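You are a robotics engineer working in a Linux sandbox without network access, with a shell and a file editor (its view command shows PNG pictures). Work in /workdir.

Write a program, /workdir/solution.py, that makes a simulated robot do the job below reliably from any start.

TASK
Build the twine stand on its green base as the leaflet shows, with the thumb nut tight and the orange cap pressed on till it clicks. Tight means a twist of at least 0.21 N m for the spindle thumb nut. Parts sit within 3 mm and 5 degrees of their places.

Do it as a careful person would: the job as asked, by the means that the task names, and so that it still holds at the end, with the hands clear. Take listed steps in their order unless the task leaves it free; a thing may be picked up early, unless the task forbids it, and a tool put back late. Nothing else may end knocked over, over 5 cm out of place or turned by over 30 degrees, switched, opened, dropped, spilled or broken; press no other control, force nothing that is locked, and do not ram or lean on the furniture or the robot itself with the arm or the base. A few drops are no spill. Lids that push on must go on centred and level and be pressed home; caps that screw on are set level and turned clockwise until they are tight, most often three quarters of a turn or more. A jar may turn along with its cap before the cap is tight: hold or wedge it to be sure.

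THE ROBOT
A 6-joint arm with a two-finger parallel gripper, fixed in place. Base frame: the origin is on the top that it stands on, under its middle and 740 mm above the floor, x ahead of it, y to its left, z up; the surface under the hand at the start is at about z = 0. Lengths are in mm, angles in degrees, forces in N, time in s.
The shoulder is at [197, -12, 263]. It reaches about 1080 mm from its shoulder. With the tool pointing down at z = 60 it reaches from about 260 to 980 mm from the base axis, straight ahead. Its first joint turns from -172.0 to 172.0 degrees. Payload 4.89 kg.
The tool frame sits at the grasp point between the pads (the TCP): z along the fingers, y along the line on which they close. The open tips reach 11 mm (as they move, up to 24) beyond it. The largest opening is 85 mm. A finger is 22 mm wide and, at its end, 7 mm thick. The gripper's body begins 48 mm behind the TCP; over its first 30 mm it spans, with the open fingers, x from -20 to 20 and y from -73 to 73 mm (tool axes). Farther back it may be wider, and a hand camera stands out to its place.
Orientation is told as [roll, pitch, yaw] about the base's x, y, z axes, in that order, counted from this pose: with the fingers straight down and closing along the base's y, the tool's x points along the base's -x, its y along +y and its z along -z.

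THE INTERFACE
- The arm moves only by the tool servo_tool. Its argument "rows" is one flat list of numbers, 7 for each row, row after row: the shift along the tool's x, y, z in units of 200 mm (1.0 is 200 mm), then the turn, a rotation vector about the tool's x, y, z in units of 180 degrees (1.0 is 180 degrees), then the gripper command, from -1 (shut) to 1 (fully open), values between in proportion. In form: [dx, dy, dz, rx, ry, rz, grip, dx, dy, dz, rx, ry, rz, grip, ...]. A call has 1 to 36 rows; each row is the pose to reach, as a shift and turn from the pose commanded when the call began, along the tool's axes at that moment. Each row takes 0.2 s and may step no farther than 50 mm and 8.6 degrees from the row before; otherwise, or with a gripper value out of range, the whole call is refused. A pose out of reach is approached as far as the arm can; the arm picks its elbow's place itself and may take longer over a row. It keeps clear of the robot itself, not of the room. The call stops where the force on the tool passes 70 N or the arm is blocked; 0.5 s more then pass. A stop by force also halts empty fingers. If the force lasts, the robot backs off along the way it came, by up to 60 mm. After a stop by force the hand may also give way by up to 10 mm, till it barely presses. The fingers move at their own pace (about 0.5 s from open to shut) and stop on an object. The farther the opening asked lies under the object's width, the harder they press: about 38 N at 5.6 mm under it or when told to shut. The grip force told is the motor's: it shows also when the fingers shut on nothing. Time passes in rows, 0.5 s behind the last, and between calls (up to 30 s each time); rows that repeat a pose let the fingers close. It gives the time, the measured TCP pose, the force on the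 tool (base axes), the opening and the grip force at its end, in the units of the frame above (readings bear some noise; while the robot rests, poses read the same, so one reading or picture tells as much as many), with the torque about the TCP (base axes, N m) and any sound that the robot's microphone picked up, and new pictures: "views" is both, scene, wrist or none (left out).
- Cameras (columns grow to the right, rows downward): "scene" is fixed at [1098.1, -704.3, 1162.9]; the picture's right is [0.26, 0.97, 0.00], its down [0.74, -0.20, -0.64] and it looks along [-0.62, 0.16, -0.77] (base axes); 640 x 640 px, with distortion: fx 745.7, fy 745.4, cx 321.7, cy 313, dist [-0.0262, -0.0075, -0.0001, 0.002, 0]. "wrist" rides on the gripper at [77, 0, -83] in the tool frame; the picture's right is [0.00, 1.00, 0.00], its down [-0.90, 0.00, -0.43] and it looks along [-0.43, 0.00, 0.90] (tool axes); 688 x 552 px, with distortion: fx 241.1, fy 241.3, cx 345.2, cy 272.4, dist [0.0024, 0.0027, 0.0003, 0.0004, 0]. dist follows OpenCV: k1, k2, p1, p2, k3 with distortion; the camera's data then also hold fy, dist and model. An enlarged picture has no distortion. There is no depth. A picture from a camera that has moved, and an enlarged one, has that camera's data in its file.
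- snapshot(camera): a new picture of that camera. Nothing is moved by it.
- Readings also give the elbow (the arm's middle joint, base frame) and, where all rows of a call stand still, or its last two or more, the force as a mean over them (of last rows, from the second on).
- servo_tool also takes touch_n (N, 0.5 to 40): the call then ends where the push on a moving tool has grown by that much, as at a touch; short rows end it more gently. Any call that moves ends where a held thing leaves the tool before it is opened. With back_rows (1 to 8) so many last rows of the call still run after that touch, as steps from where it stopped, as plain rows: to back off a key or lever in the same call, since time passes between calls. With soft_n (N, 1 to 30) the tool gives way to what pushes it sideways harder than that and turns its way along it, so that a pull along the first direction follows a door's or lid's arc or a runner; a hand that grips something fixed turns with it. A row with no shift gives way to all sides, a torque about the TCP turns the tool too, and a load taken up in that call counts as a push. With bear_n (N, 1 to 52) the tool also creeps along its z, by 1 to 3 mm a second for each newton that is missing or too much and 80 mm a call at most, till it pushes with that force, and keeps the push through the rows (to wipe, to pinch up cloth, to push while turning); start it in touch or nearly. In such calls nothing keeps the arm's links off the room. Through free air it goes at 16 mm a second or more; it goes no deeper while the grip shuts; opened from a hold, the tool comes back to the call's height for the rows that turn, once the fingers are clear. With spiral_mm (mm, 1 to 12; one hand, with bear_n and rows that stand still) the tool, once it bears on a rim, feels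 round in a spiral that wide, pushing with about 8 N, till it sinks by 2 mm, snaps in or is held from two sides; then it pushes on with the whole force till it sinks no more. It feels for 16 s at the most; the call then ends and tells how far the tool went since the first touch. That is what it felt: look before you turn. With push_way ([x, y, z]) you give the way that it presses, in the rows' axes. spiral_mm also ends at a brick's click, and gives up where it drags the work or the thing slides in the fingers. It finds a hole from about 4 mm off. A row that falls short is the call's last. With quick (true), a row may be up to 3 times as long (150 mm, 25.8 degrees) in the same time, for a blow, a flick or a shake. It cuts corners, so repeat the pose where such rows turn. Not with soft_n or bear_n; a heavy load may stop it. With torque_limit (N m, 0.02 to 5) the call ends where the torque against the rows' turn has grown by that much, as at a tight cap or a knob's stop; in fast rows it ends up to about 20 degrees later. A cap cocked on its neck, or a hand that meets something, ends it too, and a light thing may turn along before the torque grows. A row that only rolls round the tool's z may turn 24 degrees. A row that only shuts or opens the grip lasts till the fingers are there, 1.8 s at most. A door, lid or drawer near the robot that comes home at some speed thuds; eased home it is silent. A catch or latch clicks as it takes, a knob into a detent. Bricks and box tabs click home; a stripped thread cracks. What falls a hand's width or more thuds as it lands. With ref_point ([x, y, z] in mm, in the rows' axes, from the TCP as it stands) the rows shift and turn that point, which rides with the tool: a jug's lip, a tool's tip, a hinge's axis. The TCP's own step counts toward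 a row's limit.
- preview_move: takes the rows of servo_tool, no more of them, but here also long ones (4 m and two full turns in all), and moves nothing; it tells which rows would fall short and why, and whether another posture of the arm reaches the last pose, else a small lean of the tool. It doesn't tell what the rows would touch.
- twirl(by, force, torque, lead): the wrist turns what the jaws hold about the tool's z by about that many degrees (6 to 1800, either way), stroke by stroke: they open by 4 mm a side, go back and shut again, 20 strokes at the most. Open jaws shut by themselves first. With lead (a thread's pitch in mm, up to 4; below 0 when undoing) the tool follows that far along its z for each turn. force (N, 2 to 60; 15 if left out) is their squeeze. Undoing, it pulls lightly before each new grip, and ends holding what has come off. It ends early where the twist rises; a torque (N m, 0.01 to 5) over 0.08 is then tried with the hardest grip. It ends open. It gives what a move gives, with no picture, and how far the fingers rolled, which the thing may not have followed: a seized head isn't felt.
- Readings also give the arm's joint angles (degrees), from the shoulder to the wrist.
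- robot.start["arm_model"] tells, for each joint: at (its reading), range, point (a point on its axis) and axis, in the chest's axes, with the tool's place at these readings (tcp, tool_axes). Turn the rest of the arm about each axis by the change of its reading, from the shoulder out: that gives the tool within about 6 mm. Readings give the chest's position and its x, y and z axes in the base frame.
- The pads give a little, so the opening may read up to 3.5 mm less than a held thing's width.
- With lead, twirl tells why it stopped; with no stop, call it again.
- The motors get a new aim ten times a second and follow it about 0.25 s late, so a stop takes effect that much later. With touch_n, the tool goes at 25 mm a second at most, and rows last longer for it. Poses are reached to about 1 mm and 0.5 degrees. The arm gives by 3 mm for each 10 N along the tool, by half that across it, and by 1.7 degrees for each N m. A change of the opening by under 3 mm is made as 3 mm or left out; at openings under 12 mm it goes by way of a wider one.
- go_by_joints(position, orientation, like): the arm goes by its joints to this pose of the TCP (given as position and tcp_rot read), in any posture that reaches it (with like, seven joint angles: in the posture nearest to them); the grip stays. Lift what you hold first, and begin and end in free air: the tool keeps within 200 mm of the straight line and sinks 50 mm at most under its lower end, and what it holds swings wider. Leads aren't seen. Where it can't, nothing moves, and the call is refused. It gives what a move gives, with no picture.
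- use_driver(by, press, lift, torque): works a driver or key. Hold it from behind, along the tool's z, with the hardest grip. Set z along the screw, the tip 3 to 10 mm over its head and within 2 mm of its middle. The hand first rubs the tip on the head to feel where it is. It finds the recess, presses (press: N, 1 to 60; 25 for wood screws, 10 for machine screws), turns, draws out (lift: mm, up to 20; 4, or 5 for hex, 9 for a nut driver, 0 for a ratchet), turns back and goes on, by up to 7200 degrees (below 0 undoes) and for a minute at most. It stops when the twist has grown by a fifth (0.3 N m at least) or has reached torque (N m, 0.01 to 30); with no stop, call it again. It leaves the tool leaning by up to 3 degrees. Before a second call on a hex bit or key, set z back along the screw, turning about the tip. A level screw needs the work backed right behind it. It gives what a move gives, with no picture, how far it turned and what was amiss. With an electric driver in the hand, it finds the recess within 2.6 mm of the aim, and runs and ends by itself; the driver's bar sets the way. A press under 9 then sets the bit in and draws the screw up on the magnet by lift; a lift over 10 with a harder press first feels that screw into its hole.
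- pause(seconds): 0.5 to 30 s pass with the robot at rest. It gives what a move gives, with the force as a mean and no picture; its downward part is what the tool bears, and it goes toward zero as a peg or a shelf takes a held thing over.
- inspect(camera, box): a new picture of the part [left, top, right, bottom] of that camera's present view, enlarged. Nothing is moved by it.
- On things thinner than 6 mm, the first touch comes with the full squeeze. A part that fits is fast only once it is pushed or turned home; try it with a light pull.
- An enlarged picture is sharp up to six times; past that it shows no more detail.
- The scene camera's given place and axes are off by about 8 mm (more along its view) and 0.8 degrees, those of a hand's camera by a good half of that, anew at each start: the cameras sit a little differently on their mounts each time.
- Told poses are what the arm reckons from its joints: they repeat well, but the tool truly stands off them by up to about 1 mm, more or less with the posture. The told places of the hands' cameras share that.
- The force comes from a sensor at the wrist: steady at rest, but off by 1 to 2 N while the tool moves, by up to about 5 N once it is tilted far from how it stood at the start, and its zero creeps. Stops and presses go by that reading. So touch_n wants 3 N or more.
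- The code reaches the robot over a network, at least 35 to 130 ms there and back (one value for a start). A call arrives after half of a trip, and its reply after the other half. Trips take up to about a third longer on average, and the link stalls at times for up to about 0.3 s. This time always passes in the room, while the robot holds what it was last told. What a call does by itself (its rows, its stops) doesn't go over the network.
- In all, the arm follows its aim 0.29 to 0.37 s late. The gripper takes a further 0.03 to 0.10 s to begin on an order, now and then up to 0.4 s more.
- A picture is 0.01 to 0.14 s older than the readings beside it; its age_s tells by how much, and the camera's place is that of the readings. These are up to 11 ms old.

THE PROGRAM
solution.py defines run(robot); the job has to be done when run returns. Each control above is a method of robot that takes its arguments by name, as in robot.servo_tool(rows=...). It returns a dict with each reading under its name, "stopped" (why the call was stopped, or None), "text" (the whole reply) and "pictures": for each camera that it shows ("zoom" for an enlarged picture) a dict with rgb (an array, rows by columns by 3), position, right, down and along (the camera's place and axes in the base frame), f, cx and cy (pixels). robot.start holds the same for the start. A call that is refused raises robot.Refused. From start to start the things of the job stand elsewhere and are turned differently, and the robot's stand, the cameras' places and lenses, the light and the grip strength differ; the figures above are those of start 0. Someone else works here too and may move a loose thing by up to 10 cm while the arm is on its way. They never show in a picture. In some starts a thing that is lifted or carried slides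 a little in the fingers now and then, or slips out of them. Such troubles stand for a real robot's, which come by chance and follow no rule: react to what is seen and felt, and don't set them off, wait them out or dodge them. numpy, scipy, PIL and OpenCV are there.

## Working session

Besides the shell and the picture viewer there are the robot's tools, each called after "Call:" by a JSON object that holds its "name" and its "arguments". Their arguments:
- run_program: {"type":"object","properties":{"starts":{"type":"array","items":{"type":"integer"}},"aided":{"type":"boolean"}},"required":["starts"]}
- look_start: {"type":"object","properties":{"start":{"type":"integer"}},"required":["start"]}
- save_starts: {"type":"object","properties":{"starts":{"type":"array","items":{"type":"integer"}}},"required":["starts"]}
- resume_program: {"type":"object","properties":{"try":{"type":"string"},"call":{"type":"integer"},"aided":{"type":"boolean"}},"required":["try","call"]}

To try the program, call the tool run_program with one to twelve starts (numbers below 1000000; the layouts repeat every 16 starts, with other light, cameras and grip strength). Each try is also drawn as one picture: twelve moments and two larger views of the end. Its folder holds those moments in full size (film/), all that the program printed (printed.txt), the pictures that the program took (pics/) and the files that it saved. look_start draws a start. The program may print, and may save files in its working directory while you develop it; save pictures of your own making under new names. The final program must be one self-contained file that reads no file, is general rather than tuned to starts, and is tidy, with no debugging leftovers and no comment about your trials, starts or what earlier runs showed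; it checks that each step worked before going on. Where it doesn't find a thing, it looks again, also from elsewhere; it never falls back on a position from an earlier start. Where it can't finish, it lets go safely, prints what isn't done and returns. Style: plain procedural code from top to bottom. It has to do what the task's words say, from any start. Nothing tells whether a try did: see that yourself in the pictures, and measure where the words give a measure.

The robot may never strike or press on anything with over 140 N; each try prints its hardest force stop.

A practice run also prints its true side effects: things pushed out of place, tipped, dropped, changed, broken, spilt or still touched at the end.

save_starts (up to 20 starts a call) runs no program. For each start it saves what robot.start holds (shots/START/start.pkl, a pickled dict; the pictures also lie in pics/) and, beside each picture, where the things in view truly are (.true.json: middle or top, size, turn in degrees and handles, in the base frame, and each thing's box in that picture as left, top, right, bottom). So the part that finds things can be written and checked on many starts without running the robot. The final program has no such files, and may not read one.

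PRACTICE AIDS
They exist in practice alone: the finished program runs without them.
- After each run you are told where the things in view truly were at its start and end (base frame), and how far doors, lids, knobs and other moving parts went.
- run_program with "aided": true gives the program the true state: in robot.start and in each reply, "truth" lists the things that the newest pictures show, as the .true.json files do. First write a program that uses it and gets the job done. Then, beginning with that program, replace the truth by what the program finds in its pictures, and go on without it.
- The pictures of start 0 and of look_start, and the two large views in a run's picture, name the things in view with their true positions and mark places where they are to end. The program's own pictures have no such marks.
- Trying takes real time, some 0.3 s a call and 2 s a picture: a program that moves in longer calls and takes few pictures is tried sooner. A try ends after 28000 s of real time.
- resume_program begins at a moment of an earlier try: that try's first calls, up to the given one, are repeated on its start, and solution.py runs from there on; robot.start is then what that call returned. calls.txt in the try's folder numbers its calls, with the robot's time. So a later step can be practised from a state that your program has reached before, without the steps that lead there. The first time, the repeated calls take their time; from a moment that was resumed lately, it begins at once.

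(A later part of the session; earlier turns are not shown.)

```bash
cd /workdir && cat src/b_shapes.py src/d_vision.py
```

```text
# ---------------------------------------------------------------- geometry

def heading(degrees):
    """Level unit vector at that angle from the base's x."""
    return np.array([np.cos(np.radians(degrees)), np.sin(np.radians(degrees)), 0.0])


def bearing(vector):
    return float(np.degrees(np.arctan2(vector[1], vector[0])))


def unit(vectors):
    return vectors / (np.linalg.norm(vectors, axis=-1, keepdims=True) + 1e-9)


def pose_axes(pose):
    """The axes of a pose, or of each in a stack of poses."""
    return Rotation.from_euler("ZYX", np.asarray(pose, float)[..., 3:], degrees=True).as_matrix()


def placed(points, pose):
    return np.asarray(points, float) @ pose_axes(pose).T + pose[:3]


def upright(place, yaw=0.0):
    return np.array([*place, yaw, 0.0, 0.0])


def raised(pose, height):
    return pose + [0, 0, height, 0, 0, 0]


def apart(a, b):
    """The level distance between two places."""
    return float(np.linalg.norm(np.subtract(a[:2], b[:2])))


def slant(axes):
    """How far the z of these axes is from straight up."""
    return float(np.degrees(np.arccos(np.clip(axes[2, 2], -1, 1))))


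# ---------------------------------------------------------------- shapes of the things

def body(profile, sides=48, stretch=1.0, at=(0, 0, 0)):
    """A (radius, height) outline swept round z: round, or with 4 sides a box stretched along x."""
    return SimpleNamespace(profile=np.array(profile, float), sides=sides,
                           scale=np.array([stretch, 1.0, 1.0]), at=np.array(at, float))


def ring(*outside):
    """A round body with that outside, and a chamfered bore for the spindle or the post's pin."""
    top = outside[-1][1]
    return body([*outside, (5.1, top), (4.3, top - 0.8), (4.3, 0.8), (5.1, 0)])


def box(length, width, bottom, top, x=0):
    half = width / 2
    return body([(0, bottom), (half, bottom), (half, top), (0, top)], 4, length / width, (x, 0, 0))


def edges_of(solid):
    """Points along a body's edges: place, stretch of edge and the normals of the two faces that meet there."""
    turn = (np.arange(solid.sides) + 0.5) * 2 * np.pi / solid.sides
    hoop = np.stack([np.cos(turn), np.sin(turn), 0 * turn], -1) / np.cos(np.pi / solid.sides)
    corner = (solid.profile[:, None, :1] * hoop + solid.profile[:, None, 1:] * UP) * solid.scale + solid.at
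    above, beside = np.roll(corner, -1, 0), np.roll(corner, -1, 1)
    normal = unit(np.cross(beside - above, np.roll(above, -1, 1) - corner))
    rows = []
    for end, other in (beside, np.roll(normal, 1, 0)), (above, np.roll(normal, 1, 1)):
        for a, b, n, m in zip(*(array.reshape(-1, 3) for array in (corner, end, normal, other))):
            length = np.linalg.norm(b - a)
            if length > 0.1 and abs(n @ n + m @ m - 2) < 0.1:
                count = int(np.ceil(min(length / 3, 6 + length / 10)))
                rows += [(a + (b - a) * (k + 0.5) / count, (b - a) / count, n, m) for k in range(count)]
    return np.array(rows)


def inside(bodies, points):
    found = np.zeros(points.shape[:-1], bool)
    for solid in bodies:
        local = (points - solid.at) / solid.scale
        r = np.linalg.norm(local[..., :2], ord=np.inf if solid.sides == 4 else 2, axis=-1)
        z, odd = local[..., 2], np.zeros_like(found)
        for (r0, z0), (r1, z1) in zip(solid.profile, np.roll(solid.profile, -1, 0)):
            if z0 != z1:
                odd ^= ((z0 > z) != (z1 > z)) & (r < r0 + (z - z0) * (r1 - r0) / (z1 - z0))
        found |= odd
    return found


def shape(*bodies):
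    """A thing's model: its bodies, their edges, and a cloud of points that fills it."""
    edges = np.concatenate([edges_of(solid) for solid in bodies])
    low, high = edges[:, 0].min(0) + 0.2, edges[:, 0].max(0) - 0.2
    lattice = np.stack(np.meshgrid(*(np.linspace(a, b, int((b - a) / 4) + 2) for a, b in zip(low, high))), -1)
    cloud = np.concatenate([lattice[inside(bodies, lattice)], edges[::2, 0]])
    return SimpleNamespace(bodies=bodies, edges=edges, cloud=cloud)


def outline(model, eye):
    """The contour and crease points of a model that are seen from eye, with their directions."""
    point, along, first, second = model.edges.transpose(1, 0, 2)
    ray = unit(eye - point)
    faces = (np.sum(first * ray, 1) > 0).astype(int) + (np.sum(second * ray, 1) > 0)
    drawn = (faces == 1) | ((faces == 2) & (np.sum(first * second, 1) < 0.8))
    point, along, ray, out = point[drawn], along[drawn], ray[drawn], unit(first + second)[drawn]
    path = (point + 0.2 * out)[:, None] + ray[:, None] * np.geomspace(0.5, 90, 18)[:, None]
    seen = ~inside(model.bodies, path).any(1)
    return point[seen], along[seen]


# ---------------------------------------------------------------- pictures

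def make_view(picture, hand=None, rows=None, table=None):
    """A picture with its camera.

    hand: the pose of the hand that carries it; rows: how many are free of fingers; table: the top's tint, if known.
    """
    eye = np.array(picture["position"], float)
    axes = np.array([picture["right"], picture["down"], picture["along"]], float).T
    return SimpleNamespace(rgb=picture["rgb"], hand=hand, rows=rows, table=table, cache={}, told=(eye, axes),
                           eye=eye, axes=axes, f=np.array([picture["f"], picture.get("fy", picture["f"])]),
                           centre=np.array([picture["cx"], picture["cy"]]), dist=picture.get("dist", np.zeros(5)))


def remount(view, mount):
    """Corrects a hand camera's view for the error of its mount: a shift and a turn in the hand's axes."""
    axes = pose_axes(view.hand)
    view.eye = view.told[0] + axes @ mount[:3]
    view.axes = Rotation.from_rotvec(axes @ mount[3:], degrees=True).as_matrix() @ view.told[1]
    return view


def project(view, points):
    seen = (np.asarray(points, float) - view.eye) @ view.axes
    flat = np.clip(seen[..., :2] / np.maximum(seen[..., 2:], 1), -2, 2)
    if np.any(view.dist):
        k1, k2, p1, p2 = view.dist[:4]
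        x, y = flat[..., 0], flat[..., 1]
        r = x * x + y * y
        gain = 1 + k1 * r + k2 * r * r
        flat = np.stack([x * gain + 2 * p1 * x * y + p2 * (r + 2 * x * x),
                         y * gain + p1 * (r + 2 * y * y) + 2 * p2 * x * y], -1)
    return flat * view.f + view.centre


def sample(image, pixels):
    return cv2.remap(image, pixels.astype("f4"), None, cv2.INTER_LINEAR)


def slopes(view, blur):
    """The picture's colour gradients along its columns and rows, at that blur."""
    if blur not in view.cache:
        soft = cv2.GaussianBlur(np.log(view.rgb.astype("f4") + 20), (0, 0), blur)
        view.cache[blur] = [cv2.Sobel(soft, -1, dx, 1 - dx, scale=blur / 8) for dx in (1, 0)]
    return view.cache[blur]


def edge_match(views, model, poses, blur):
    """For each of some nearby poses: how well the model's outline lies on edges of the pictures, 0 to 1."""
    axes, total = pose_axes(poses).transpose(0, 2, 1), 0
    for view in views:
        point, along = outline(model, axes[0] @ (view.eye - poses[0, :3]))
        pixel = project(view, point @ axes + poses[:, None, :3])
        run = project(view, placed(point + along, poses[0])) - pixel[0]
        weight, run = np.linalg.norm(run, axis=1) + 1e-6, unit(run).astype("f4")
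        by_column, by_row = (sample(slope, pixel) for slope in slopes(view, blur))
        across = np.linalg.norm(by_column * run[:, 1:] - by_row * run[:, :1], axis=-1)
        lengthwise = np.linalg.norm(by_column * run[:, :1] + by_row * run[:, 1:], axis=-1)
        total = total + across / (across + 2 * lengthwise + 0.05) @ weight / weight.sum()
    return total / len(views)


def fit(views, model, pose, spread, blurs=(5, 3, 2)):
    """Moves a pose by about spread (per coordinate) to where the model's outline matches best."""
    random = np.random.default_rng(0)
    pose, scatter, count = np.array(pose, float), np.diag(np.array(spread, float)), 1000
    for blur in blurs:
        for _ in range(5):
            tried = np.vstack([pose, pose + random.normal(size=(count, len(scatter))) @ scatter])
            match = edge_match(views, model, tried, blur)
            best = tried[np.argsort(-match)[:10]]
            scatter = np.linalg.qr(np.vstack([(best - best[0]) / 4, 0.25 * scatter]), mode="r")
            pose, count = best[0], 150
        scatter = 2 * scatter
    return best.mean(0), float(match.max())


def calibrate(sights, base):
    """The camera's mount error and the base's pose, from (view, model, place on the base) of socket and tip."""
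    start = state = np.r_[np.zeros(6), base[:4]]
    trust = np.array([4, 4, 4, 0.4, 0.4, 0.4, 20, 20, 0.3, 2])

    def misses(state, marks):
        gaps = []
        for view, place, pixel in marks:
            point = placed(place, upright(state[6:9], state[9]))
            distance = np.linalg.norm(point - remount(view, state[:6]).eye)
            gaps += [*(project(view, point) - pixel) / view.f * distance / (0.1 + 0.001 * distance)]
        return np.r_[gaps, (state - start) / trust]

    for spread in 6, 1.2, 0.5:
        marks = []
        for view, model, place in sights:
            if model is SOCKET or spread < 2:
                guess = upright(placed(place, upright(state[6:9], state[9])), state[9])
                pose, _ = fit([remount(view, state[:6])], model, guess, [spread, spread, 0, 0.3, 0, 0], (5, 3, 1.5))
                marks += [(view, place, project(view, pose[:3]))]
        state = least_squares(misses, state, args=(marks,), loss="soft_l1").x
    return state[:6], upright(state[6:9], state[9]), float(np.median(np.abs(misses(state, marks)[:-len(state)])))


def colours(view):
    """Per pixel, in logs and against the wooden top: magenta over green, red over blue, and brightness."""
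    if "colours" not in view.cache:
        level = np.log(cv2.GaussianBlur(view.rgb[:view.rows].astype("f4"), (0, 0), 1) + 4)
        tint = level @ np.array([[1, -2, 1], [0.5, 0, -0.5], [0, 1, 0]], "f4").T
        if view.table is None:
            wood = (tint[..., 1] > 0.12) & (np.abs(tint[..., 0]) < 0.3)
            view.table = np.median(tint[wood] if wood.any() else tint.reshape(-1, 3), axis=0)
        view.cache["colours"] = tint - view.table
    return view.cache["colours"]


def likeness(view, colour):
    """Per pixel: how like that colour it is, 0 to 1."""
    if colour not in view.cache:
        middle, stray = np.float32(colour)
        view.cache[colour] = 1 / (1 + np.sum(((colours(view) - middle) / stray) ** 2, -1) ** 3)
    return view.cache[colour]


def colour_match(views, item, pose):
    """How much more of a part at that pose has its colour than of what lies round it, 0 to 1."""
    points, leads = placed(item.model.cloud, pose), []
    middle, (magenta, red, brightness) = item.patch[0]
    for view in views:
        like, pixels = likeness(view, (middle, (magenta, red, 2 * brightness))), project(view, points)
        covered = cv2.fillConvexPoly(np.ones(like.shape, "u1"), cv2.convexHull(pixels.astype("i4")), 0)
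        gap = cv2.distanceTransform(covered, cv2.DIST_L2, 3) * np.linalg.norm(pose[:3] - view.eye) / view.f[0]
        rim = (gap > 1.5) & (gap < 6)
        leads += [sample(like, pixels[None]).mean() - like[rim].sum() / max(rim.sum(), 1)]
    return float(np.mean(leads))


def grid(centre, half, cell, height):
    steps = np.arange(-(half // cell), half // cell + 1) * cell
    x, y = np.meshgrid(steps + centre[0], steps + centre[1])
    return np.stack([x, y, np.full(x.shape, float(height))], -1)


def plan_map(views, points, *wanted):
    """How like one of those colours a grid's points look, as a mean over the views; and how many views show them."""
    total, count = 0, 0
    for view in views:
        pixel, like = project(view, points), np.max([likeness(view, colour) for colour in wanted], axis=0)
        total, count = total + sample(like, pixel), count + sample(np.ones_like(like), pixel)
    return total / np.maximum(count, 1), count


def mean_over(image, mask):
    return cv2.filter2D(image, -1, mask.astype("f4") / mask.sum(), borderType=cv2.BORDER_CONSTANT)


def spot(views, patch, centre, half, least, shun=()):
    """The pose on the table of a patch of colour with table round it, the nearer to centre the better; or None.

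    patch: its colour, its height, and a disc's diameter or a rectangle's length and width; least: the match that it
    needs, 0 to 1. Places near the points in shun, and those beyond the arm's working ring, are passed over.
    """
    colour, height, *size = patch
    cell, gap = 2 if max(size) < 50 else 4, 2 + height / 5
    points, offsets = grid(centre, half + max(size) / 2, cell, height), grid((0, 0), max(size) * 0.6 + 24, cell, 0)
    like, _ = plan_map(views, points, colour)
    ground, _ = plan_map(views, points, *(other for other in (WOOD, BEECH, GREEN) if other != colour))
    off, reach = (np.linalg.norm(points[..., :2] - place[:2], axis=-1) for place in (centre, SHOULDER))
    favour, best, found = (off < half) * (reach > 270) * (reach < 1030) * (1 - 0.4 * (off / half) ** 2), 0, None
    if len(shun):
        favour *= np.isinf(cKDTree(np.array(shun)[:, :2]).query(points[..., :2], distance_upper_bound=20)[0])
    for yaw in range(0, 180, 4) if len(size) == 2 else [0]:
        local = np.abs(offsets @ pose_axes(upright((0, 0, 0), yaw)))[..., :2]
        out = np.max((local if len(size) == 2 else np.linalg.norm(local, axis=-1)[..., None]) - np.divide(size, 2), -1)
        match = mean_over(like, out < -1) * mean_over(ground * (1 - like), (out > gap) & (out < gap + 10))
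        merit = favour * match * (match > least)
        if merit.max() > best:
            best, found = merit.max(), upright(points.reshape(-1, 3)[merit.argmax()] * [1, 1, 0], yaw)
    return found


def find_leaflets(views, centre):
    """The poses of the leaflets' front edges: long white strips with bare table before them and at their ends."""
    points, offsets = grid(centre, 750, 5, 3), grid((0, 0), 250, 5, 0)
    white, _ = plan_map(views, points, WHITE)
    wood, _ = plan_map(views, points, WOOD, BEECH)
    matches, yaws = [], np.arange(0, 360, 3)
    for yaw in yaws:
        x, y, _ = np.moveaxis(offsets @ pose_axes(upright((0, 0, 0), yaw)), -1, 0)
        strip, ends = np.abs(y) < 210, (np.abs(np.abs(y) - 228) < 15) & (np.abs(x + 8) < 8)
        matches += [mean_over(white, strip & (np.abs(x + 8) < 8)) * mean_over(wood, strip & (np.abs(x - 8) < 8))
                    * np.minimum(mean_over(wood, ends & (y > 0)), mean_over(wood, ends & (y < 0)))]
    match, turn, found = np.max(matches, 0), yaws[np.argmax(matches, 0)], []
    while match.max() > 0.15:
        found += [upright(points.reshape(-1, 3)[match.argmax()] * [1, 1, 0], turn.flat[match.argmax()])]
        match[np.linalg.norm(points - found[-1][:3], axis=-1) < 350] = 0
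    return found


def resting_poses(item, ground, tilts):
    """The ways in which a part may lie, at those tilts, with its middle over that pose on the ground."""
    for tilt in tilts:
        for turn in range(0, 360 if tilt % 180 else 90 if item.square else 30, 30):
            pose = np.array([0.0, 0, 0, ground[3] + turn, tilt, 0])
            points = placed(item.model.edges[:, 0], pose)
            pose[:3] = ground[:3] - [*(points.min(0) + points.max(0))[:2] / 2, points[:, 2].min()]
            yield pose


def fits_resting(views, item, ground):
    """Likely poses, with their matches, of a part that lies freely near that pose on the ground."""
    def refit(pose, size, blurs):
        turn, sway = 3 * size * (item.square or bool(pose[4] % 180)), 0.7 * (item.square and size == 1)
        return fit(views, item.model, pose, [size, size, 0, turn, sway, sway], blurs)

    rough = sorted((refit(pose, 3, (5,)) for pose in resting_poses(item, ground, item.tilts)), key=lambda f: -f[1])
    return [refit(pose, 1, (3, 2)) for rank, (pose, _) in enumerate(rough) if rank < 3 or not round(pose[4]) % 180]


def fits_leaning(views, item, ground):
    """The same for a part that leans on something, at any tilt."""
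    rough = [fit(views, item.model, pose, [3, 3, 3, 7, 6, 0], (8,))
             for pose in resting_poses(item, ground, range(20, 180, 28))]
    rough = sorted(rough, key=lambda found: -found[1])[:8]
    return [fit(views, item.model, pose, [1, 1, 2, 3, 3, 0]) for pose, _ in rough]
```

```bash
cd /workdir && cat src/f_find.py; cat dev/dbg.py
```

```text
# ---------------------------------------------------------------- finding things

def find_base(job):
    """Finds the base from the scene camera, then from above; if it isn't there, looks round the arm for it."""
    scene = make_view(job.robot.start["pictures"]["scene"])
    middle = scene.eye - scene.axes[:, 2] * scene.eye[2] / scene.axes[2, 2]
    seen = spot([scene], BASE_PATCH, middle, 700, 0.05)
    places = [middle] if seen is None else [seen[:3], middle]
    places += [SHOULDER + 600 * heading(bearing(middle - SHOULDER) + turn) for turn in (0, -30, 30)]
    shift(job, UP * max(0, 335 - job.hand[2]), 30)
    for place in places:
        swing_out(job, within_reach(upright([*place[:2], 330], bearing(place))))
        rough = spot([wide_view(job)], BASE_PATCH, place, 400, 0.35)
        if rough is not None:
            glide(job, within_reach(upright([*(rough[:3] + 77 * heading(job.hand[3]))[:2], 330], job.hand[3])))
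            view = close_view(job, rough[:3], 160)
            ends = [upright(rough[:3] + 40 * heading(yaw), yaw) for yaw in (rough[3], rough[3] + 180)]
            job.base, _ = max((fit([view], BASE, end, [4, 4, 0, 2, 0, 0]) for end in ends), key=lambda found: found[1])
            return
    raise Impasse("the green base was not found")


def sight_base(job):
    """Looks closely at the spindle and the socket from three sides, which also tells how the camera is mounted."""
    for _ in range(3):
        sights, swing = [], posture(job.base).swing
        for yaw in swing + np.array([120, 0, -120]):
            for model, place, radius in (SOCKET, SOCKET_AT, 40), (SPINDLE_TIP, TIP_AT, 25):
                for ahead in 77, 0:
                    go_look(job, placed(place, job.base), 160, ahead, yaw)
                    sights += [(close_view(job, placed(place, job.base), radius), model, place)]
        job.mount, job.base, miss = calibrate(sights, job.base)
        if miss < 2:
            return
    raise Impasse("the spindle and the socket could not be made out")


def survey(job, centre, radius):
    """Wide views from high up, in a ring round centre."""
    views = []
    for turn in -150, -90, -30, 30, 90, 150:
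        yaw = posture(upright(centre)).swing + turn
        hand = within_reach(upright([*(centre + (77 - radius) * heading(yaw))[:2], 325], yaw))
        if passable(job, hand):
            travel(job, hand)
            views += [wide_view(job)]
    return views


def ground_under(job, places):
    """The height of what a thing would lie on at a place, or at each of several."""
    places = np.asarray(places)[..., :3] * [1, 1, 0]
    height = np.zeros(places.shape[:-1])
    for model, pose, top in (BASE, job.base, 14), (BLOCK, job.poses.get("block"), 26), (BASE, job.base, 34):
        if pose is not None:
            height = np.where(inside(model.bodies, (places + (top - 2) * UP - pose[:3]) @ pose_axes(pose)), top, height)
    return height


def loose_things(job):
    return ["block"] + [name for name in PARTS if name not in job.done and name != job.held]


def post_in_block(job, views):
    """The poses that the post may have in its block: first the one that it was seen in, else the likelier."""
    block, item, last = job.poses["block"], PARTS["post"], job.poses.get("post")
    blocks = block, block + [0, 0, 0, 180, 0, 0]
    ends = [upright(placed(POST_IN_BLOCK + item.grip * UP, pose), pose[3]) for pose in blocks]
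    return sorted(ends, key=lambda end: (last is None or apart(end, last) > 15,
                                         -fit(views, item.model, end, [1, 1, 0, 0, 0, 0], (1.5,))[1]))


def spot_thing(job, views, name, centre, half, least=0.2):
    """Looks for a thing near centre and notes roughly where it is. False if it isn't seen there."""
    leads = job.false_leads.get(name, [])
    for pose in post_in_block(job, views) if name == "post" and "block" in job.poses else []:
        if apart(pose, centre) < (15 if name in job.lifted else half) and all(apart(pose, at) > 20 for at in leads):
            job.poses[name] = pose
            return True
    shun = [*leads, *(point for pose in job.leaflets for point in placed(BEHIND_LEAFLET, pose))]
    shun += [job.poses[other][:3] for other in job.done]
    if name == "spool" and "block" in job.poses:
        shun += list(placed(BLOCK.cloud[::10], job.poses["block"]))
    if name == "weight" and "carrier" in job.poses:
        shun += [job.poses["carrier"][:3]]
    patches = [(BLOCK_PATCH, 1.5 * least)] if name == "block" else [(PARTS[name].patch, least)]
    for patch, needed in [(LYING_POST_PATCH, 1.5 * least)] * (name == "post") + patches:
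        pose = spot(views, patch, centre, half, needed, shun)
        if pose is not None:
            if name == "block":
                job.poses[name], _ = fit(views, BLOCK, pose, [2, 2, 0, 1.5, 0, 0], (2, 1.5))
            else:
                job.poses[name] = raised(pose, ground_under(job, pose) + PARTS[name].grip)
            return True
    return False


def note_clutter(job, views, centre, half):
    """Marks as obstacles whatever these views show there that is neither table nor a known thing."""
    points = grid(centre, half, 4, 0)
    odd = plan_map(views, points, WOOD)[1] > 0.9
    for view in views:
        plain, seen = plan_map([view], points, WOOD, BEECH, TWINE, GREEN)
        odd &= (plain < 0.3) | (seen < 0.9)
    places = points[cv2.morphologyEx(odd.astype("u1"), cv2.MORPH_OPEN, np.ones((3, 3))) > 0]
    places = places[cKDTree(known_things(job)[:, :2]).query(places[:, :2])[0] > 9]
    elsewhere = np.max(np.abs(job.clutter[:, :2] - centre[:2]), axis=1) > half
    job.clutter = np.vstack([job.clutter[elsewhere], *(places + height * UP for height in range(4, 65, 10))])


def look_around(job, radius=170):
    """Surveys the table and notes where the leaflets, the block, the loose parts and the bare patches are."""
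    centre = placed([-40, 0, 0], job.base)
    views = survey(job, centre, radius)
    job.leaflets = job.leaflets or find_leaflets(views, centre)
    for name in loose_things(job):
        spot_thing(job, views, name, centre, 350 + radius)
    points = grid(centre, 380, 5, 0)
    room = 5 * cv2.distanceTransform((plan_map(views, points, WOOD)[0] > 0.45).astype("u1"), cv2.DIST_L2, 5)
    job.bare = points[20:-20:4, 20:-20:4].reshape(-1, 3), room[20:-20:4, 20:-20:4].ravel()


def is_credible(job, views, item, pose):
    """Whether a part at that pose would rest on the ground without sinking in, and its colour is seen there."""
    points = placed(item.model.cloud, pose)
    gaps = points[:, 2] - ground_under(job, points)
    in_block = item.square and slant(pose_axes(pose)) < 10
    return (in_block or gaps.min() < 3.5 and np.percentile(gaps, 4) > -3) and colour_match(views, item, pose) > 0.3


def make_out(job, views, name):
    """The pose of a part that close views show near its rough place, or None."""
    item = PARTS[name]
    ground, best, match = raised(job.poses[name], -item.grip), None, 0.42
    for pose, score in fits_resting(views, item, ground):
        # Upside down, a part shows the edges that it shows upright and fainter ones, so that way gets a head start.
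        score += {0: 0.02, 180: 0.08}.get(round(pose[4]), 0)
        if score > match and is_credible(job, views, item, pose):
            best, match = pose, score
    for pose, score in fits_leaning(views, item, ground) if match < (0.46 if name == "spool" else 0.56) else []:
        if score - 0.04 > match and is_credible(job, views, item, pose):
            best, match = pose, score - 0.04
    return best


def look_closely(job, name):
    """Looks for a part round where it was last seen, and notes exactly how it lies. False if it isn't there."""
    item, place, wide = PARTS[name], job.poses[name][:3], []
    for side in range(2):
        go_look(job, place, 250, 77, quarter_turn(job) if side else None)
        wide += [wide_view(job)]
    for other in loose_things(job):
        if other != name and other in job.poses and apart(job.poses[other], place) < 150:
            spot_thing(job, wide, other, job.poses[other], 110)
    if not (spot_thing(job, wide, name, place, 130) or spot_thing(job, wide, name, place, 70, 0.1)):
        return False
    spot_thing(job, wide, name, job.poses[name], 70)
    rough, views = job.poses[name], []
    beside_stand = apart(rough, placed([-50, 0, 0], job.base)) < 130
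    for ahead in 0, 77:
        yaw = quarter_turn(job) if ahead else bearing(job.base - rough) if beside_stand else None
        go_look(job, rough, max(155, rough[2] + item.height - item.grip + 45), ahead, yaw)
        views += [close_view(job, placed(item.middle, rough), 25 + 0.6 * item.size)]
    pose = make_out(job, views, name)
    if pose is None:
        job.false_leads[name] += [rough[:3]]
        return False
    job.poses[name] = pose
    note_clutter(job, wide, pose, 130)
    return True


def follow_leads(job, name):
    """Looks closely where a part was last seen, and once more if something else there was taken for it."""
    for _ in range(2):
        leads = len(job.false_leads[name])
        try:
            if look_closely(job, name):
                return True
        except Setback as setback:
            print(setback)
            job.false_leads[name] += [job.poses[name][:3]]
            break
        if len(job.false_leads[name]) == leads:
            break
    del job.poses[name]
    return False


def locate(job, name):
    """Finds a loose part: where it was, else by surveying the table in ever wider rings, twice over."""
    for radii in (170, 170, 220, 270), (120, 220, 320, 370):
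        job.false_leads[name] = []
        for radius in radii:
            if name not in job.poses:
                look_around(job, radius)
            if name in job.poses and follow_leads(job, name):
                return
    raise Impasse(f"the {name} was not found")


# ================================================================ development hooks
import time as _time, pickle as _pickle
np.set_printoptions(precision=2, suppress=True, linewidth=200)
_J = SimpleNamespace(job=None, n=0, tiles=[], states={}, truth=None, log=[], ctx='', t0=_time.process_time())
def _wrap(name, before=None, after=None):
    f = globals()[name]
    def g(*a, **k):
        if before: before(*a, **k)
        r = f(*a, **k)
        if after: after(r, *a, **k)
        return r
    globals()[name] = g
def _tile(view, model, p, text, size=300):
    im = np.clip(view.rgb.astype('f4') * 130 / np.median(view.rgb.max(2)), 0, 255).astype('u1')
    pt, _ = outline(model, pose_axes(p).T @ (view.eye - p[:3])); uv = project(view, placed(pt, p))
    c = (uv.min(0) + uv.max(0)) / 2; h = (uv.max(0) - uv.min(0)).max() * .75
    k = size / (2 * h); M = np.array([[k, 0, size / 2 - k * c[0]], [0, k, size / 2 - k * c[1]]])
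    im = cv2.warpAffine(im, M, (size, size), flags=cv2.INTER_AREA)
    for q in uv @ M[:, :2].T + M[:, 2]: cv2.circle(im, (int(q[0] * 16), int(q[1] * 16)), 12, (0, 255, 255), -1, cv2.LINE_AA, 4)
    cv2.putText(im, text, (3, 14), 0, .45, (255, 255, 0), 1); _J.tiles.append(im)
def _say(*a): print('[%d %.0fs]' % (_J.n, _J.job.reply['clock']), *a)
def _name(model): return next((n for n, i in PARTS.items() if i.model is model), None)
def _keep(v): return dict(png=cv2.imencode('.png', v.rgb)[1].tobytes(), **{k: x for k, x in vars(v).items() if k not in ('rgb', 'cache')})
def _after_start(job, robot):
    _J.job = job
    class R:
        start = robot.start; Refused = robot.Refused
        def __getattr__(s, n):
            def f(**k):
                _J.n += 1; r = getattr(robot, n)(**k)
                if n == 'inspect': _J.truth = r.get('truth')
                if n == 'preview_move' and 'every row is in' not in r['text']: print('    preview', r['text'][:110].strip())
                if 'position' in r and (r['stopped'] or 'heard' in r['text'] or 'short' in r['text'] or n == 'twirl' or 'spiral_mm' in k):
                    print('    call', _J.n, n, {a: b for a, b in k.items() if a != 'rows'}, r['position'], 'F', r['force'], 'w', r['width'], '|', '; '.join(l for l in r['text'].split('\n') if not l.startswith(('clock', 'position', 'tcp_rot', 'force', 'mean force', 'wrist_t', 'width', 'grip_f', 'joint', 'elbow', 'chest'))).replace("the force on the tool changed by as much as was asked; the commanded pose now lies on the row's line, as far along as the tool got", 'TOUCH')[:260])
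                return r
            return f
    job.robot = R()
_wrap('start_job', after=_after_start)
import sys as _sys
_NAMES = dict(carrier='spool carrier', spool='twine spool', cone='centring cone', nut='spindle thumb nut', post='square guide post', pulley='guide pulley', weight='drag weight', cap='post cap')
def _thing(name):
    t = _J.truth['things'] if isinstance(_J.truth, dict) else _J.truth or []
    return next((x for x in t if x['name'] == _NAMES.get(name)), None)
def _true(name, who, pose):
    t = _thing(name)
    if not t: return []
    mid = placed(PARTS[name].middle, pose); c = np.array(t['centre'])
    if who == 'check_grip': c = (c - _J.job.hand[:3]) @ pose_axes(_J.job.hand)
    return ['| true-est', (c - mid).round(1), 'tilt', t['tilt']]
def _after_fit(r, views, model, pose, spread, blurs=None):
    who = _sys._getframe(2).f_code.co_name
    if who in ('pick_up', 'height_in_place') or who == 'check_grip' and spread[2] == 0:
        _say('  fit', who, _name(model), 'd', r[0] - pose, 'm %.2f' % r[1], *_true(_name(model), who, r[0]))
        _tile(views[-1], model, r[0], '%d %s %.2f' % (_J.n, who, r[1]))
        if not _J.log or _J.log[-1]['n'] != _J.n: _J.log.append(dict(n=_J.n, who=who, name=_name(model), views=[_keep(v) for v in views], pose=pose, out=r, truth=_thing(_name(model)), hand=_J.job.hand))
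_wrap('fit', after=_after_fit)
def _after_rest(r, job, views, name):
    item = PARTS[name]; m = 0 if r is None else float(edge_match(views, item.model, r[None], 2)[0])
    _say('  resting' if m else 'NOT MADE OUT', name, r, 'm %.2f' % m, *_true(name, 'rest', job.poses[name] if r is None else r))
    if m: _tile(views[-1], item.model, r, '%d rest %.2f' % (_J.n, m))
    _J.log.append(dict(n=_J.n, who='rest', name=name, views=[_keep(v) for v in views], pose=job.poses[name], out=(r, m), truth=_thing(name), base=job.base, poses=dict(job.poses)))
_wrap('make_out', after=_after_rest)
_wrap('fits_leaning', after=lambda r, v, item, g: _say('  leaning', _name(item.model), *['%.0f:%.2f' % (slant(pose_axes(p)), m) for p, m in r]))
_wrap('colour_match', after=lambda r, v, item, p: r < 0.4 and _say('    colour', _name(item.model), '%.2f' % r))
_wrap('calibrate', after=lambda r, *a: _say('calibrated', *r))
def _after_around(r, job, *a):
    _say('around', {n: p[:4].round().tolist() for n, p in job.poses.items() if n not in job.done}, 'leaflets', [p[:4].round().tolist() for p in job.leaflets])
_wrap('look_around', after=_after_around)
_wrap('survey', after=lambda r, job, *a: _J.log.append(dict(n=_J.n, who='survey', views=[_keep(v) for v in r], base=job.base)))
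_wrap('grasp_options', after=lambda r, job, name, p: _say('  grasp', name, len(r), r and '%.0f %s %.0s%s %s' % min(r, key=lambda o: o[0])))
def _before_try(job, name):
    _say('TRY', name); _J.states[_J.n] = _pickle.dumps({k: v for k, v in vars(job).items() if k not in ('robot', 'reply')})
_wrap('try_part', before=_before_try)
_wrap('let_go', before=lambda job, *a: _say('  let go', job.held, job.held and foot_of(job), 'F', job.force, 'gf', job.reply['grip_force']))
def _after_grip(r, job):
    if np.abs(job.in_hand - _J.was).max() > 1.5: _say('  SLID', job.held, _J.was, '->', job.in_hand, *_true(job.held, 'check_grip', job.in_hand))
_wrap('check_grip', before=lambda job: setattr(_J, 'was', job.in_hand.copy()), after=_after_grip)
_run = run
def run(robot):
    try: _run(robot)
    finally:
        T = _J.tiles
        while len(T) % 8: T.append(0 * T[0])
        if T: cv2.imwrite('fits.png', np.vstack([np.hstack(T[i:i + 8]) for i in range(0, len(T), 8)])[..., ::-1])
        _pickle.dump(_J.log, open('log.pkl', 'wb')); _pickle.dump(_J.states, open('states.pkl', 'wb')); print(' ' * 2600); print('cpu %.0f' % (_time.process_time() - _J.t0), 'calls', _J.n)
```

```bash
cd /workdir && grep -h "twirl" runs/028_start118/printed.txt runs/028_start120/printed.txt runs/028_start116/printed.txt runs/028_start117/printed.txt | cut -c1-400; grep -h "let go nut" runs/028_*/printed.txt runs/025_*/printed.txt
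```

```text
    call 348 twirl {'by': 720, 'lead': 1.25, 'torque': 0.25} [704.2, -187.7, 145.0] F [0.2, -0.2, 0.1] w 44.5 | fingers rolled: 720.0; strokes: 6
    call 349 twirl {'by': 720, 'lead': 1.25, 'torque': 0.25} [704.0, -187.7, 141.7] F [0.4, 0.0, 0.2] w 44.5 | fingers rolled: 720.0; strokes: 6
    call 350 twirl {'by': 720, 'lead': 1.25, 'torque': 0.25} [704.2, -188.1, 138.7] F [0.5, 0.2, 0.3] w 44.5 | fingers rolled: 720.0; strokes: 6
    call 351 twirl {'by': 720, 'lead': 1.25, 'torque': 0.25} [704.3, -187.8, 138.2] F [0.2, 0.2, -0.1] w 44.8 | fingers rolled: 151.0; strokes: 4; stopped: the twist at the wrist rose to the torque asked for
    call 352 twirl {'by': 45, 'lead': 1.25, 'torque': 0.3} [704.0, -187.9, 138.2] F [0.1, 0.2, -0.3] w 44.1 | fingers rolled: 45.0; strokes: 1
    call 319 twirl {'by': 720, 'lead': 1.25, 'torque': 0.25} [704.4, -187.7, 146.9] F [0.2, 1.0, 0.0] w 45.4 | fingers rolled: 720.0; strokes: 6
    call 320 twirl {'by': 720, 'lead': 1.25, 'torque': 0.25} [704.4, -187.8, 144.2] F [0.2, 0.6, 0.3] w 45.4 | fingers rolled: 720.0; strokes: 6
    call 321 twirl {'by': 720, 'lead': 1.25, 'torque': 0.25} [703.7, -187.9, 143.0] F [0.1, 0.5, 0.2] w 45.7 | fingers rolled: 720.0; strokes: 6
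    call 322 twirl {'by': 720, 'lead': 1.25, 'torque': 0.25} [703.8, -187.7, 143.3] F [0.1, 1.3, 0.8] w 44.6 | fingers rolled: 0.0; strokes: 2; stopped: the twist at the wrist rose to the torque asked for
    call 323 twirl {'by': 45, 'lead': 1.25, 'torque': 0.3} [704.1, -187.5, 143.7] F [0.2, 0.6, 0.2] w 45.4 | fingers rolled: 45.0; strokes: 1
    call 346 twirl {'by': 720, 'lead': 1.25, 'torque': 0.25} [295.4, -561.3, 145.9] F [0.1, -0.6, -0.4] w 44.8 | fingers rolled: 720.0; strokes: 6
    call 347 twirl {'by': 720, 'lead': 1.25, 'torque': 0.25} [295.0, -560.9, 143.8] F [0.1, -0.2, -0.3] w 44.8 | fingers rolled: 720.0; strokes: 6
    call 348 twirl {'by': 720, 'lead': 1.25, 'torque': 0.25} [294.7, -560.3, 141.1] F [-0.1, 0.1, 0.5] w 44.5 | fingers rolled: 720.0; strokes: 6
    call 349 twirl {'by': 720, 'lead': 1.25, 'torque': 0.25} [294.8, -560.2, 141.4] F [-0.2, 0.1, -0.1] w 44.5 | fingers rolled: 1.0; strokes: 2; stopped: the twist at the wrist rose to the torque asked for
    call 350 twirl {'by': 45, 'lead': 1.25, 'torque': 0.3} [294.9, -560.2, 141.3] F [-0.3, -0.5, 0.2] w 44.5 | fingers rolled: 0.0; strokes: 2; stopped: the twist at the wrist rose to the torque asked for
    call 317 twirl {'by': 720, 'lead': 1.25, 'torque': 0.25} [704.3, -186.9, 145.2] F [0.1, 0.2, -0.9] w 44.9 | fingers rolled: 720.0; strokes: 6
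    call 318 twirl {'by': 720, 'lead': 1.25, 'torque': 0.25} [704.2, -186.7, 142.8] F [0.8, 0.4, -0.9] w 44.4 | fingers rolled: 720.0; strokes: 6
    call 319 twirl {'by': 720, 'lead': 1.25, 'torque': 0.25} [704.2, -186.8, 139.8] F [0.3, -0.1, -1.0] w 44.4 | fingers rolled: 720.0; strokes: 6
    call 320 twirl {'by': 720, 'lead': 1.25, 'torque': 0.25} [704.2, -186.8, 139.9] F [0.4, 0.5, -0.1] w 44.4 | fingers rolled: 8.0; strokes: 2; stopped: the twist at the wrist rose to the torque asked for
    call 321 twirl {'by': 45, 'lead': 1.25, 'torque': 0.3} [704.2, -186.8, 140.0] F [-0.3, 0.5, -0.8] w 44.4 | fingers rolled: 0.0; strokes: 2; stopped: the twist at the wrist rose to the torque asked for
[302 482s]   let go nut [ 478.43 -433.6    14.98] F [ 0.4 -0.8  1.4] gf 30.9
[333 533s]   let go nut [ 294.88 -560.77  118.73] F [ 0.4  0.1 -0.7] gf 29.9
[304 492s]   let go nut [ 703.78 -186.53  118.86] F [ 0.5  1.6 -0.9] gf 36.9
[335 568s]   let go nut [ 704.64 -187.32  120.6 ] F [ 0.4 -0.1 -0.9] gf 24.3
[306 468s]   let go nut [ 704.61 -187.48  117.7 ] F [1.2 0.7 0. ] gf 19.9
[326 526s]   let go nut [ 704.79 -187.89  120.78] F [ 0.4 -1.7 -1.4] gf 31.9
[447 702s]   let go nut [ 705.45 -187.74  118.1 ] F [ 0.  -0.9 -0.6] gf 20.8
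[193 315s]   let go nut [ 295.6  -560.37  118.2 ] F [ 0.3 -0.1 -0.4] gf 38.6
[195 324s]   let go nut [ 704.56 -187.72  117.7 ] F [ 0.4 -0.5 -2. ] gf 39.2
[195 324s]   let go nut [ 704.39 -187.82  120.7 ] F [ 0.3  0.4 -0.3] gf 38.8
[211 335s]   let go nut [845.56  38.19 117.62] F [ 0.2 -1.6 -0.3] gf 26.8
[211 343s]   let go nut [ 703.99 -187.47  118.5 ] F [ 0.4 -0.2  0.4] gf 23.7
[236 386s]   let go nut [ 704.58 -187.44  117.3 ] F [ 1.1 -0.3 -1. ] gf 34.4
[238 426s]   let go nut [ 705.71 -188.82  118.3 ] F [1.  1.5 0.3] gf 29.8
[195 327s]   let go nut [ 795.55 -212.22  117.8 ] F [ 0.5 -0.4 -0.8] gf 22.8
[238 400s]   let go nut [ 704.36 -187.88  118.3 ] F [-0.1  0.  -0.3] gf 27.9
[259 438s]   let go nut [ 704.73 -188.58  120.7 ] F [-0.4  0.3 -0.8] gf 34.5
[193 312s]   let go nut [ 704.15 -187.41  117.2 ] F [ 2.8 -1.8  0.3] gf 40.5
[193 330s]   let go nut [ 653.32 -187.66  117.7 ] F [-0.4  0.8  1.6] gf 20.8
```

```bash
cd /workdir && cp solution.py dev/final_backup.py && cat > solution.py <<'EOF'
def run(robot):
    def go(angle, grip=-1, n=2, **k):
        r = robot.servo_tool(rows=[0, 0, 0, 0, 0, angle / 180, grip] * n, **k)
        print(angle, r['tcp_rot'], 'T', r['wrist_torque'], 'w', r['width'], 'gf', r['grip_force'], r['stopped'], [l for l in r['text'].split('\n') if 'heard' in l or 'sound' in l])
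        return r
    print(robot.start['text'])
    go(0, n=6)
    for k in range(6):
        go(-1)
    for k in range(14):
        go(1)
    go(0, grip=0.1, n=4)
EOF
```

```text
(no output)
```

Call:
{"name": "resume_program", "arguments": {"try": "028_start120", "call": 323}}

```text
start 120: the program ran to its end; ended at 690 s after 22 calls; force stops 0; side effects: none; picture: runs/029_start120/film.png
truly, at the start (base frame, mm): spool carrier middle [876.0, -190.0, 11.0], turned -118.0 degrees; twine spool middle [644.0, -66.0, 37.0], turned 88.0 degrees; centring cone middle [485.0, -111.0, 12.0], turned -89.0 degrees; square guide post middle [729.0, -325.0, 61.0], turned -179.0 degrees; guide pulley middle [509.0, -275.0, 7.0], turned -72.0 degrees; drag weight middle [458.0, -185.0, 6.0], turned 97.0 degrees; spindle thumb nut middle [511.0, -14.0, 8.0], turned -19.0 degrees; post cap middle [654.0, -261.0, 9.0], turned -7.0 degrees; large round battery middle [317.0, -338.0, 31.0], turned -180.0 degrees; large round battery middle [317.0, -263.0, 31.0], turned 155.0 degrees; medium round battery middle [383.0, -298.0, 25.0], turned -130.0 degrees; medium round battery middle [383.0, -223.0, 25.0], turned -155.0 degrees; large round battery middle [317.0, -188.0, 31.0], turned 130.0 degrees; battery case lid middle [145.0, -343.0, 43.0], turned 180.0 degrees; battery leaflet middle [145.0, -527.0, 133.0], turned 180.0 degrees; battery case middle [145.0, -188.0, 17.0], turned -180.0 degrees
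truly, at the end (base frame, mm): spool carrier middle [705.0, -188.0, 24.0], turned 177.0 degrees; twine spool middle [706.0, -188.0, 61.0], turned 21.0 degrees; centring cone middle [705.0, -188.0, 98.0], turned -136.0 degrees; square guide post middle [729.0, -325.0, 61.0], turned -179.0 degrees; guide pulley middle [509.0, -275.0, 7.0], turned -72.0 degrees; drag weight middle [458.0, -185.0, 6.0], turned 97.0 degrees; spindle thumb nut middle [705.0, -188.0, 118.0], turned -48.0 degrees; post cap middle [654.0, -261.0, 9.0], turned -7.0 degrees; drilled beech block middle [679.0, -326.0, 13.0], turned -179.0 degrees; twine stand leaflet middle [603.0, -483.0, 133.0], turned -179.0 degrees; medium round battery middle [383.0, -223.0, 25.0], turned -155.0 degrees; medium round battery middle [383.0, -298.0, 25.0], turned -130.0 degrees; large round battery middle [317.0, -263.0, 31.0], turned 155.0 degrees; large round battery middle [317.0, -338.0, 31.0], turned -180.0 degrees
clock: 663.9
position: [704.1, -187.5, 143.8]
tcp_rot: [1.4, 1.7, -82.9]
force: [0.2, 0.6, 0.2]
mean force: [0.78, 0.82, 0.3]
wrist_torque: [-0.11, 0.05, -0.01]
width: 45.4
grip_force: 0.0
joint angles: [-28.6, 34.0, 0.0, 92.0, 126.0, 87.8, 54.4]
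elbow: [272.0, -107.0, 615.2]
chest position: [-0.0, -0.0, 263.1]
chest axes: [[1.0, 0.0, 0.0], [0.0, 1.0, 0.0], [0.0, 0.0, 1.0]]
fingers rolled: 45.0
strokes: 1
0 [1.4, 1.7, -83.0] T [-0.12, 0.05, 0.0] w 29.9 gf 20.6 None []
-1 [1.3, 1.8, -82.2] T [-0.09, 0.12, -0.16] w 29.9 gf 21.0 None []
-1 [1.3, 1.8, -80.9] T [-0.09, 0.05, -0.16] w 29.9 gf 20.6 None []
-1 [1.3, 1.8, -80.1] T [-0.13, 0.06, -0.14] w 29.9 gf 20.9 None []
-1 [1.2, 1.8, -79.2] T [-0.12, 0.06, -0.19] w 29.9 gf 21.6 None []
-1 [1.2, 1.8, -78.1] T [-0.07, 0.07, -0.15] w 29.9 gf 20.5 None []
-1 [1.3, 1.6, -77.0] T [-0.08, 0.01, -0.13] w 29.9 gf 20.6 None []
1 [1.2, 1.6, -77.7] T [-0.12, 0.05, 0.13] w 29.9 gf 20.8 None []
1 [1.2, 1.5, -78.5] T [-0.12, 0.1, 0.12] w 29.9 gf 20.7 None []
1 [1.2, 1.5, -79.5] T [-0.09, 0.06, 0.1] w 29.9 gf 20.4 None []
1 [1.2, 1.6, -80.5] T [-0.2, -0.01, 0.12] w 29.9 gf 20.6 None []
1 [1.2, 1.5, -81.4] T [-0.14, 0.07, 0.1] w 29.9 gf 21.3 None []
1 [1.1, 1.5, -82.8] T [-0.14, 0.02, 0.09] w 29.9 gf 20.6 None []
1 [1.1, 1.5, -83.6] T [-0.17, 0.09, 0.07] w 29.5 gf 21.2 None []
1 [1.1, 1.5, -84.5] T [-0.18, 0.05, 0.06] w 29.5 gf 21.0 None []
1 [1.0, 1.5, -85.4] T [-0.2, 0.07, 0.06] w 29.5 gf 20.3 None []
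1 [1.0, 1.5, -86.7] T [-0.25, 0.08, 0.04] w 29.5 gf 20.5 None []
1 [1.0, 1.5, -87.7] T [-0.19, 0.11, -0.01] w 29.5 gf 21.0 None []
1 [0.7, 1.9, -88.7] T [-0.2, 0.06, -0.01] w 29.2 gf 20.3 None []
1 [0.7, 1.9, -89.8] T [-0.21, 0.09, -0.01] w 29.2 gf 20.8 None []
1 [0.7, 1.9, -90.7] T [-0.2, 0.13, 0.03] w 29.2 gf 20.5 None []
0 [0.7, 1.9, -90.7] T [-0.2, 0.08, 0.0] w 46.4 gf 0.1 None []
```

```bash
cd /workdir && cat > solution.py <<'EOF'
def run(robot):
    def go(angle, grip=-1, n=4, **k):
        r = robot.servo_tool(rows=[0, 0, 0, 0, 0, angle / 180, grip] * n, views='wrist', **k)
        t = r['truth']['things'] if isinstance(r['truth'], dict) else r['truth']
        nut = next(x for x in t if 'nut' in x['name'])
        print(angle, r['tcp_rot'], 'T', r['wrist_torque'], 'w', r['width'], 'gf', r['grip_force'], r['stopped'], {k: v for k, v in nut.items() if k in ('centre', 'turn', 'yaw', 'turned')})
        return nut
    print(go(0, grip=0.1))
    go(8, grip=0.1)
    go(0, n=6)
    for k in range(16):
        go(1.5)
    go(0, grip=0.1, n=4)
EOF
```

```text
(no output)
```

Call:
{"name": "resume_program", "arguments": {"try": "028_start120", "call": 323, "aided": true}}

```text
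start 120: the program ran to its end; ended at 696 s after 20 calls; force stops 0; side effects: none; picture: runs/030_start120/film.png
truly, at the start (base frame, mm): spool carrier middle [876.0, -190.0, 11.0], turned -118.0 degrees; twine spool middle [644.0, -66.0, 37.0], turned 88.0 degrees; centring cone middle [485.0, -111.0, 12.0], turned -89.0 degrees; square guide post middle [729.0, -325.0, 61.0], turned -179.0 degrees; guide pulley middle [509.0, -275.0, 7.0], turned -72.0 degrees; drag weight middle [458.0, -185.0, 6.0], turned 97.0 degrees; spindle thumb nut middle [511.0, -14.0, 8.0], turned -19.0 degrees; post cap middle [654.0, -261.0, 9.0], turned -7.0 degrees; large round battery middle [317.0, -338.0, 31.0], turned -180.0 degrees; large round battery middle [317.0, -263.0, 31.0], turned 155.0 degrees; medium round battery middle [383.0, -298.0, 25.0], turned -130.0 degrees; medium round battery middle [383.0, -223.0, 25.0], turned -155.0 degrees; large round battery middle [317.0, -188.0, 31.0], turned 130.0 degrees; battery case lid middle [145.0, -343.0, 43.0], turned 180.0 degrees; battery leaflet middle [145.0, -527.0, 133.0], turned 180.0 degrees; battery case middle [145.0, -188.0, 17.0], turned -180.0 degrees
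truly, at the end (base frame, mm): spool carrier middle [705.0, -188.0, 24.0], turned 177.0 degrees; twine spool middle [706.0, -188.0, 61.0], turned 21.0 degrees; centring cone middle [705.0, -188.0, 98.0], turned -136.0 degrees; square guide post middle [729.0, -325.0, 61.0], turned -179.0 degrees; guide pulley middle [509.0, -275.0, 7.0], turned -72.0 degrees; drag weight middle [458.0, -185.0, 6.0], turned 97.0 degrees; spindle thumb nut middle [705.0, -188.0, 118.0], turned -51.0 degrees; post cap middle [654.0, -261.0, 9.0], turned -7.0 degrees; drilled beech block middle [679.0, -326.0, 13.0], turned -179.0 degrees; twine stand leaflet middle [603.0, -483.0, 133.0], turned -179.0 degrees; medium round battery middle [383.0, -223.0, 25.0], turned -155.0 degrees; large round battery middle [317.0, -188.0, 31.0], turned 130.0 degrees; large round battery middle [317.0, -263.0, 31.0], turned 155.0 degrees; large round battery middle [317.0, -338.0, 31.0], turned -180.0 degrees
0 [1.4, 1.7, -82.9] T [-0.1, 0.08, 0.0] w 45.4 gf 0.0 None {'centre': [705.0, -188.0, 118.0], 'yaw': -49.0}
{'name': 'spindle thumb nut', 'centre': [705.0, -188.0, 118.0], 'size': [30.0, 30.0, 16.0], 'yaw': -49.0, 'tilt': 0, 'foot_top_z': [110.0, 126.0]}
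8 [1.0, 2.1, -90.7] T [-0.13, 0.14, -0.02] w 45.4 gf 0.0 None {'centre': [705.0, -188.0, 118.0], 'yaw': -49.0}
0 [1.0, 2.1, -90.7] T [-0.15, 0.05, -0.06] w 29.2 gf 20.7 None {'centre': [705.0, -188.0, 118.0], 'yaw': -48.0}
1.5 [0.8, 1.8, -92.2] T [-0.15, 0.02, 0.03] w 29.2 gf 20.5 None {'centre': [705.0, -188.0, 118.0], 'yaw': -48.0}
1.5 [0.8, 1.8, -93.6] T [-0.22, 0.02, 0.07] w 28.8 gf 20.4 None {'centre': [705.0, -188.0, 118.0], 'yaw': -49.0}
1.5 [0.7, 1.8, -94.9] T [-0.18, 0.02, 0.2] w 29.2 gf 21.4 None {'centre': [705.0, -188.0, 118.0], 'yaw': -49.0}
1.5 [0.7, 1.8, -96.6] T [-0.14, 0.03, 0.19] w 29.2 gf 20.2 None {'centre': [705.0, -188.0, 118.0], 'yaw': -49.0}
1.5 [0.7, 1.8, -97.8] T [-0.14, -0.03, 0.18] w 29.2 gf 20.5 None {'centre': [705.0, -188.0, 118.0], 'yaw': -49.0}
1.5 [0.8, 1.9, -99.5] T [-0.11, 0.04, 0.19] w 29.5 gf 21.3 None {'centre': [705.0, -188.0, 118.0], 'yaw': -50.0}
1.5 [0.5, 2.0, -101.1] T [-0.13, 0.11, 0.18] w 29.5 gf 20.3 None {'centre': [705.0, -188.0, 118.0], 'yaw': -50.0}
1.5 [0.5, 2.0, -102.3] T [-0.14, 0.06, 0.16] w 29.5 gf 20.6 None {'centre': [705.0, -188.0, 118.0], 'yaw': -50.0}
1.5 [0.5, 2.0, -104.1] T [-0.13, 0.14, 0.16] w 29.5 gf 20.7 None {'centre': [705.0, -188.0, 118.0], 'yaw': -51.0}
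1.5 [0.5, 2.0, -105.3] T [-0.17, -0.06, 0.17] w 29.5 gf 20.8 None {'centre': [705.0, -188.0, 118.0], 'yaw': -51.0}
1.5 [0.5, 2.0, -106.8] T [-0.12, 0.13, 0.14] w 29.9 gf 21.1 None {'centre': [705.0, -188.0, 118.0], 'yaw': -51.0}
1.5 [0.5, 2.0, -108.7] T [-0.14, 0.1, 0.14] w 29.9 gf 20.6 None {'centre': [705.0, -188.0, 118.0], 'yaw': -51.0}
1.5 [0.5, 2.0, -110.0] T [-0.06, 0.14, 0.12] w 29.9 gf 21.1 None {'centre': [705.0, -188.0, 118.0], 'yaw': -51.0}
1.5 [0.2, 2.3, -111.8] T [-0.1, 0.05, 0.11] w 29.9 gf 20.9 None {'centre': [705.0, -188.0, 118.0], 'yaw': -51.0}
1.5 [0.2, 2.2, -113.2] T [-0.1, 0.15, 0.1] w 29.9 gf 20.5 None {'centre': [705.0, -188.0, 118.0], 'yaw': -51.0}
1.5 [0.2, 2.2, -114.5] T [-0.1, 0.07, 0.1] w 29.9 gf 21.2 None {'centre': [705.0, -188.0, 118.0], 'yaw': -51.0}
0 [0.2, 2.2, -115.0] T [-0.12, 0.12, 0.0] w 47.2 gf 0.0 None {'centre': [705.0, -188.0, 118.0], 'yaw': -51.0}
```

```bash
cd /workdir && grep -n twirl runs/025_start101/calls.txt; grep -h "twirl" runs/025_start101/printed.txt | cut -c1-300; cat > solution.py <<'EOF'
def run(robot):
    def go(angle, grip=-1, n=1, **k):
        r = robot.servo_tool(rows=[0, 0, 0, 0, 0, angle / 180, grip] * n, views='wrist', **k)
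        t = r['truth']['things'] if isinstance(r['truth'], dict) else r['truth']
        nut = next(x for x in t if 'nut' in x['name'])
        print(angle, r['tcp_rot'][2], 'T', r['wrist_torque'][2], 'w', r['width'], 'gf', r['grip_force'], r['stopped'], nut['yaw'], [l for l in r['text'].split('\n') if 'heard' in l or 'sound' in l])
        return r
    go(0, grip=0.1)
    go(0, n=6)
    for k in range(20):
        go(-4)
    for k in range(26):
        if go(4)['wrist_torque'][2] > 0.36: break
    go(0, grip=0.1, n=4)
EOF
```

```text
208:208 391.5 s twirl
209:209 444.6 s twirl
210:210 496.5 s twirl
211:211 509.4 s twirl
212:212 521.4 s twirl
    call 208 twirl {'by': 720, 'lead': 1.25, 'torque': 0.25} [704.3, -187.9, 146.0] F [0.4, -0.1, 0.0] w 44.9 | fingers rolled: 720.0; strokes: 6
    call 209 twirl {'by': 720, 'lead': 1.25, 'torque': 0.25} [704.3, -188.0, 142.8] F [0.2, -0.4, 0.0] w 44.9 | fingers rolled: 720.0; strokes: 6
    call 210 twirl {'by': 720, 'lead': 1.25, 'torque': 0.25} [704.4, -188.1, 139.9] F [0.3, -0.1, 0.0] w 44.4 | fingers rolled: 720.0; strokes: 6
    call 211 twirl {'by': 720, 'lead': 1.25, 'torque': 0.25} [704.3, -188.6, 140.6] F [0.4, -0.4, 0.1] w 44.4 | fingers rolled: 8.0; strokes: 2; stopped: the twist at the wrist rose to the torque asked for
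    call 212 twirl {'by': 45, 'lead': 1.25, 'torque': 0.3} [704.4, -188.7, 140.8] F [0.4, 0.0, 0.0] w 44.4 | fingers rolled: 0.0; strokes: 2; stopped: the twist at the wrist rose to the torque asked for
```

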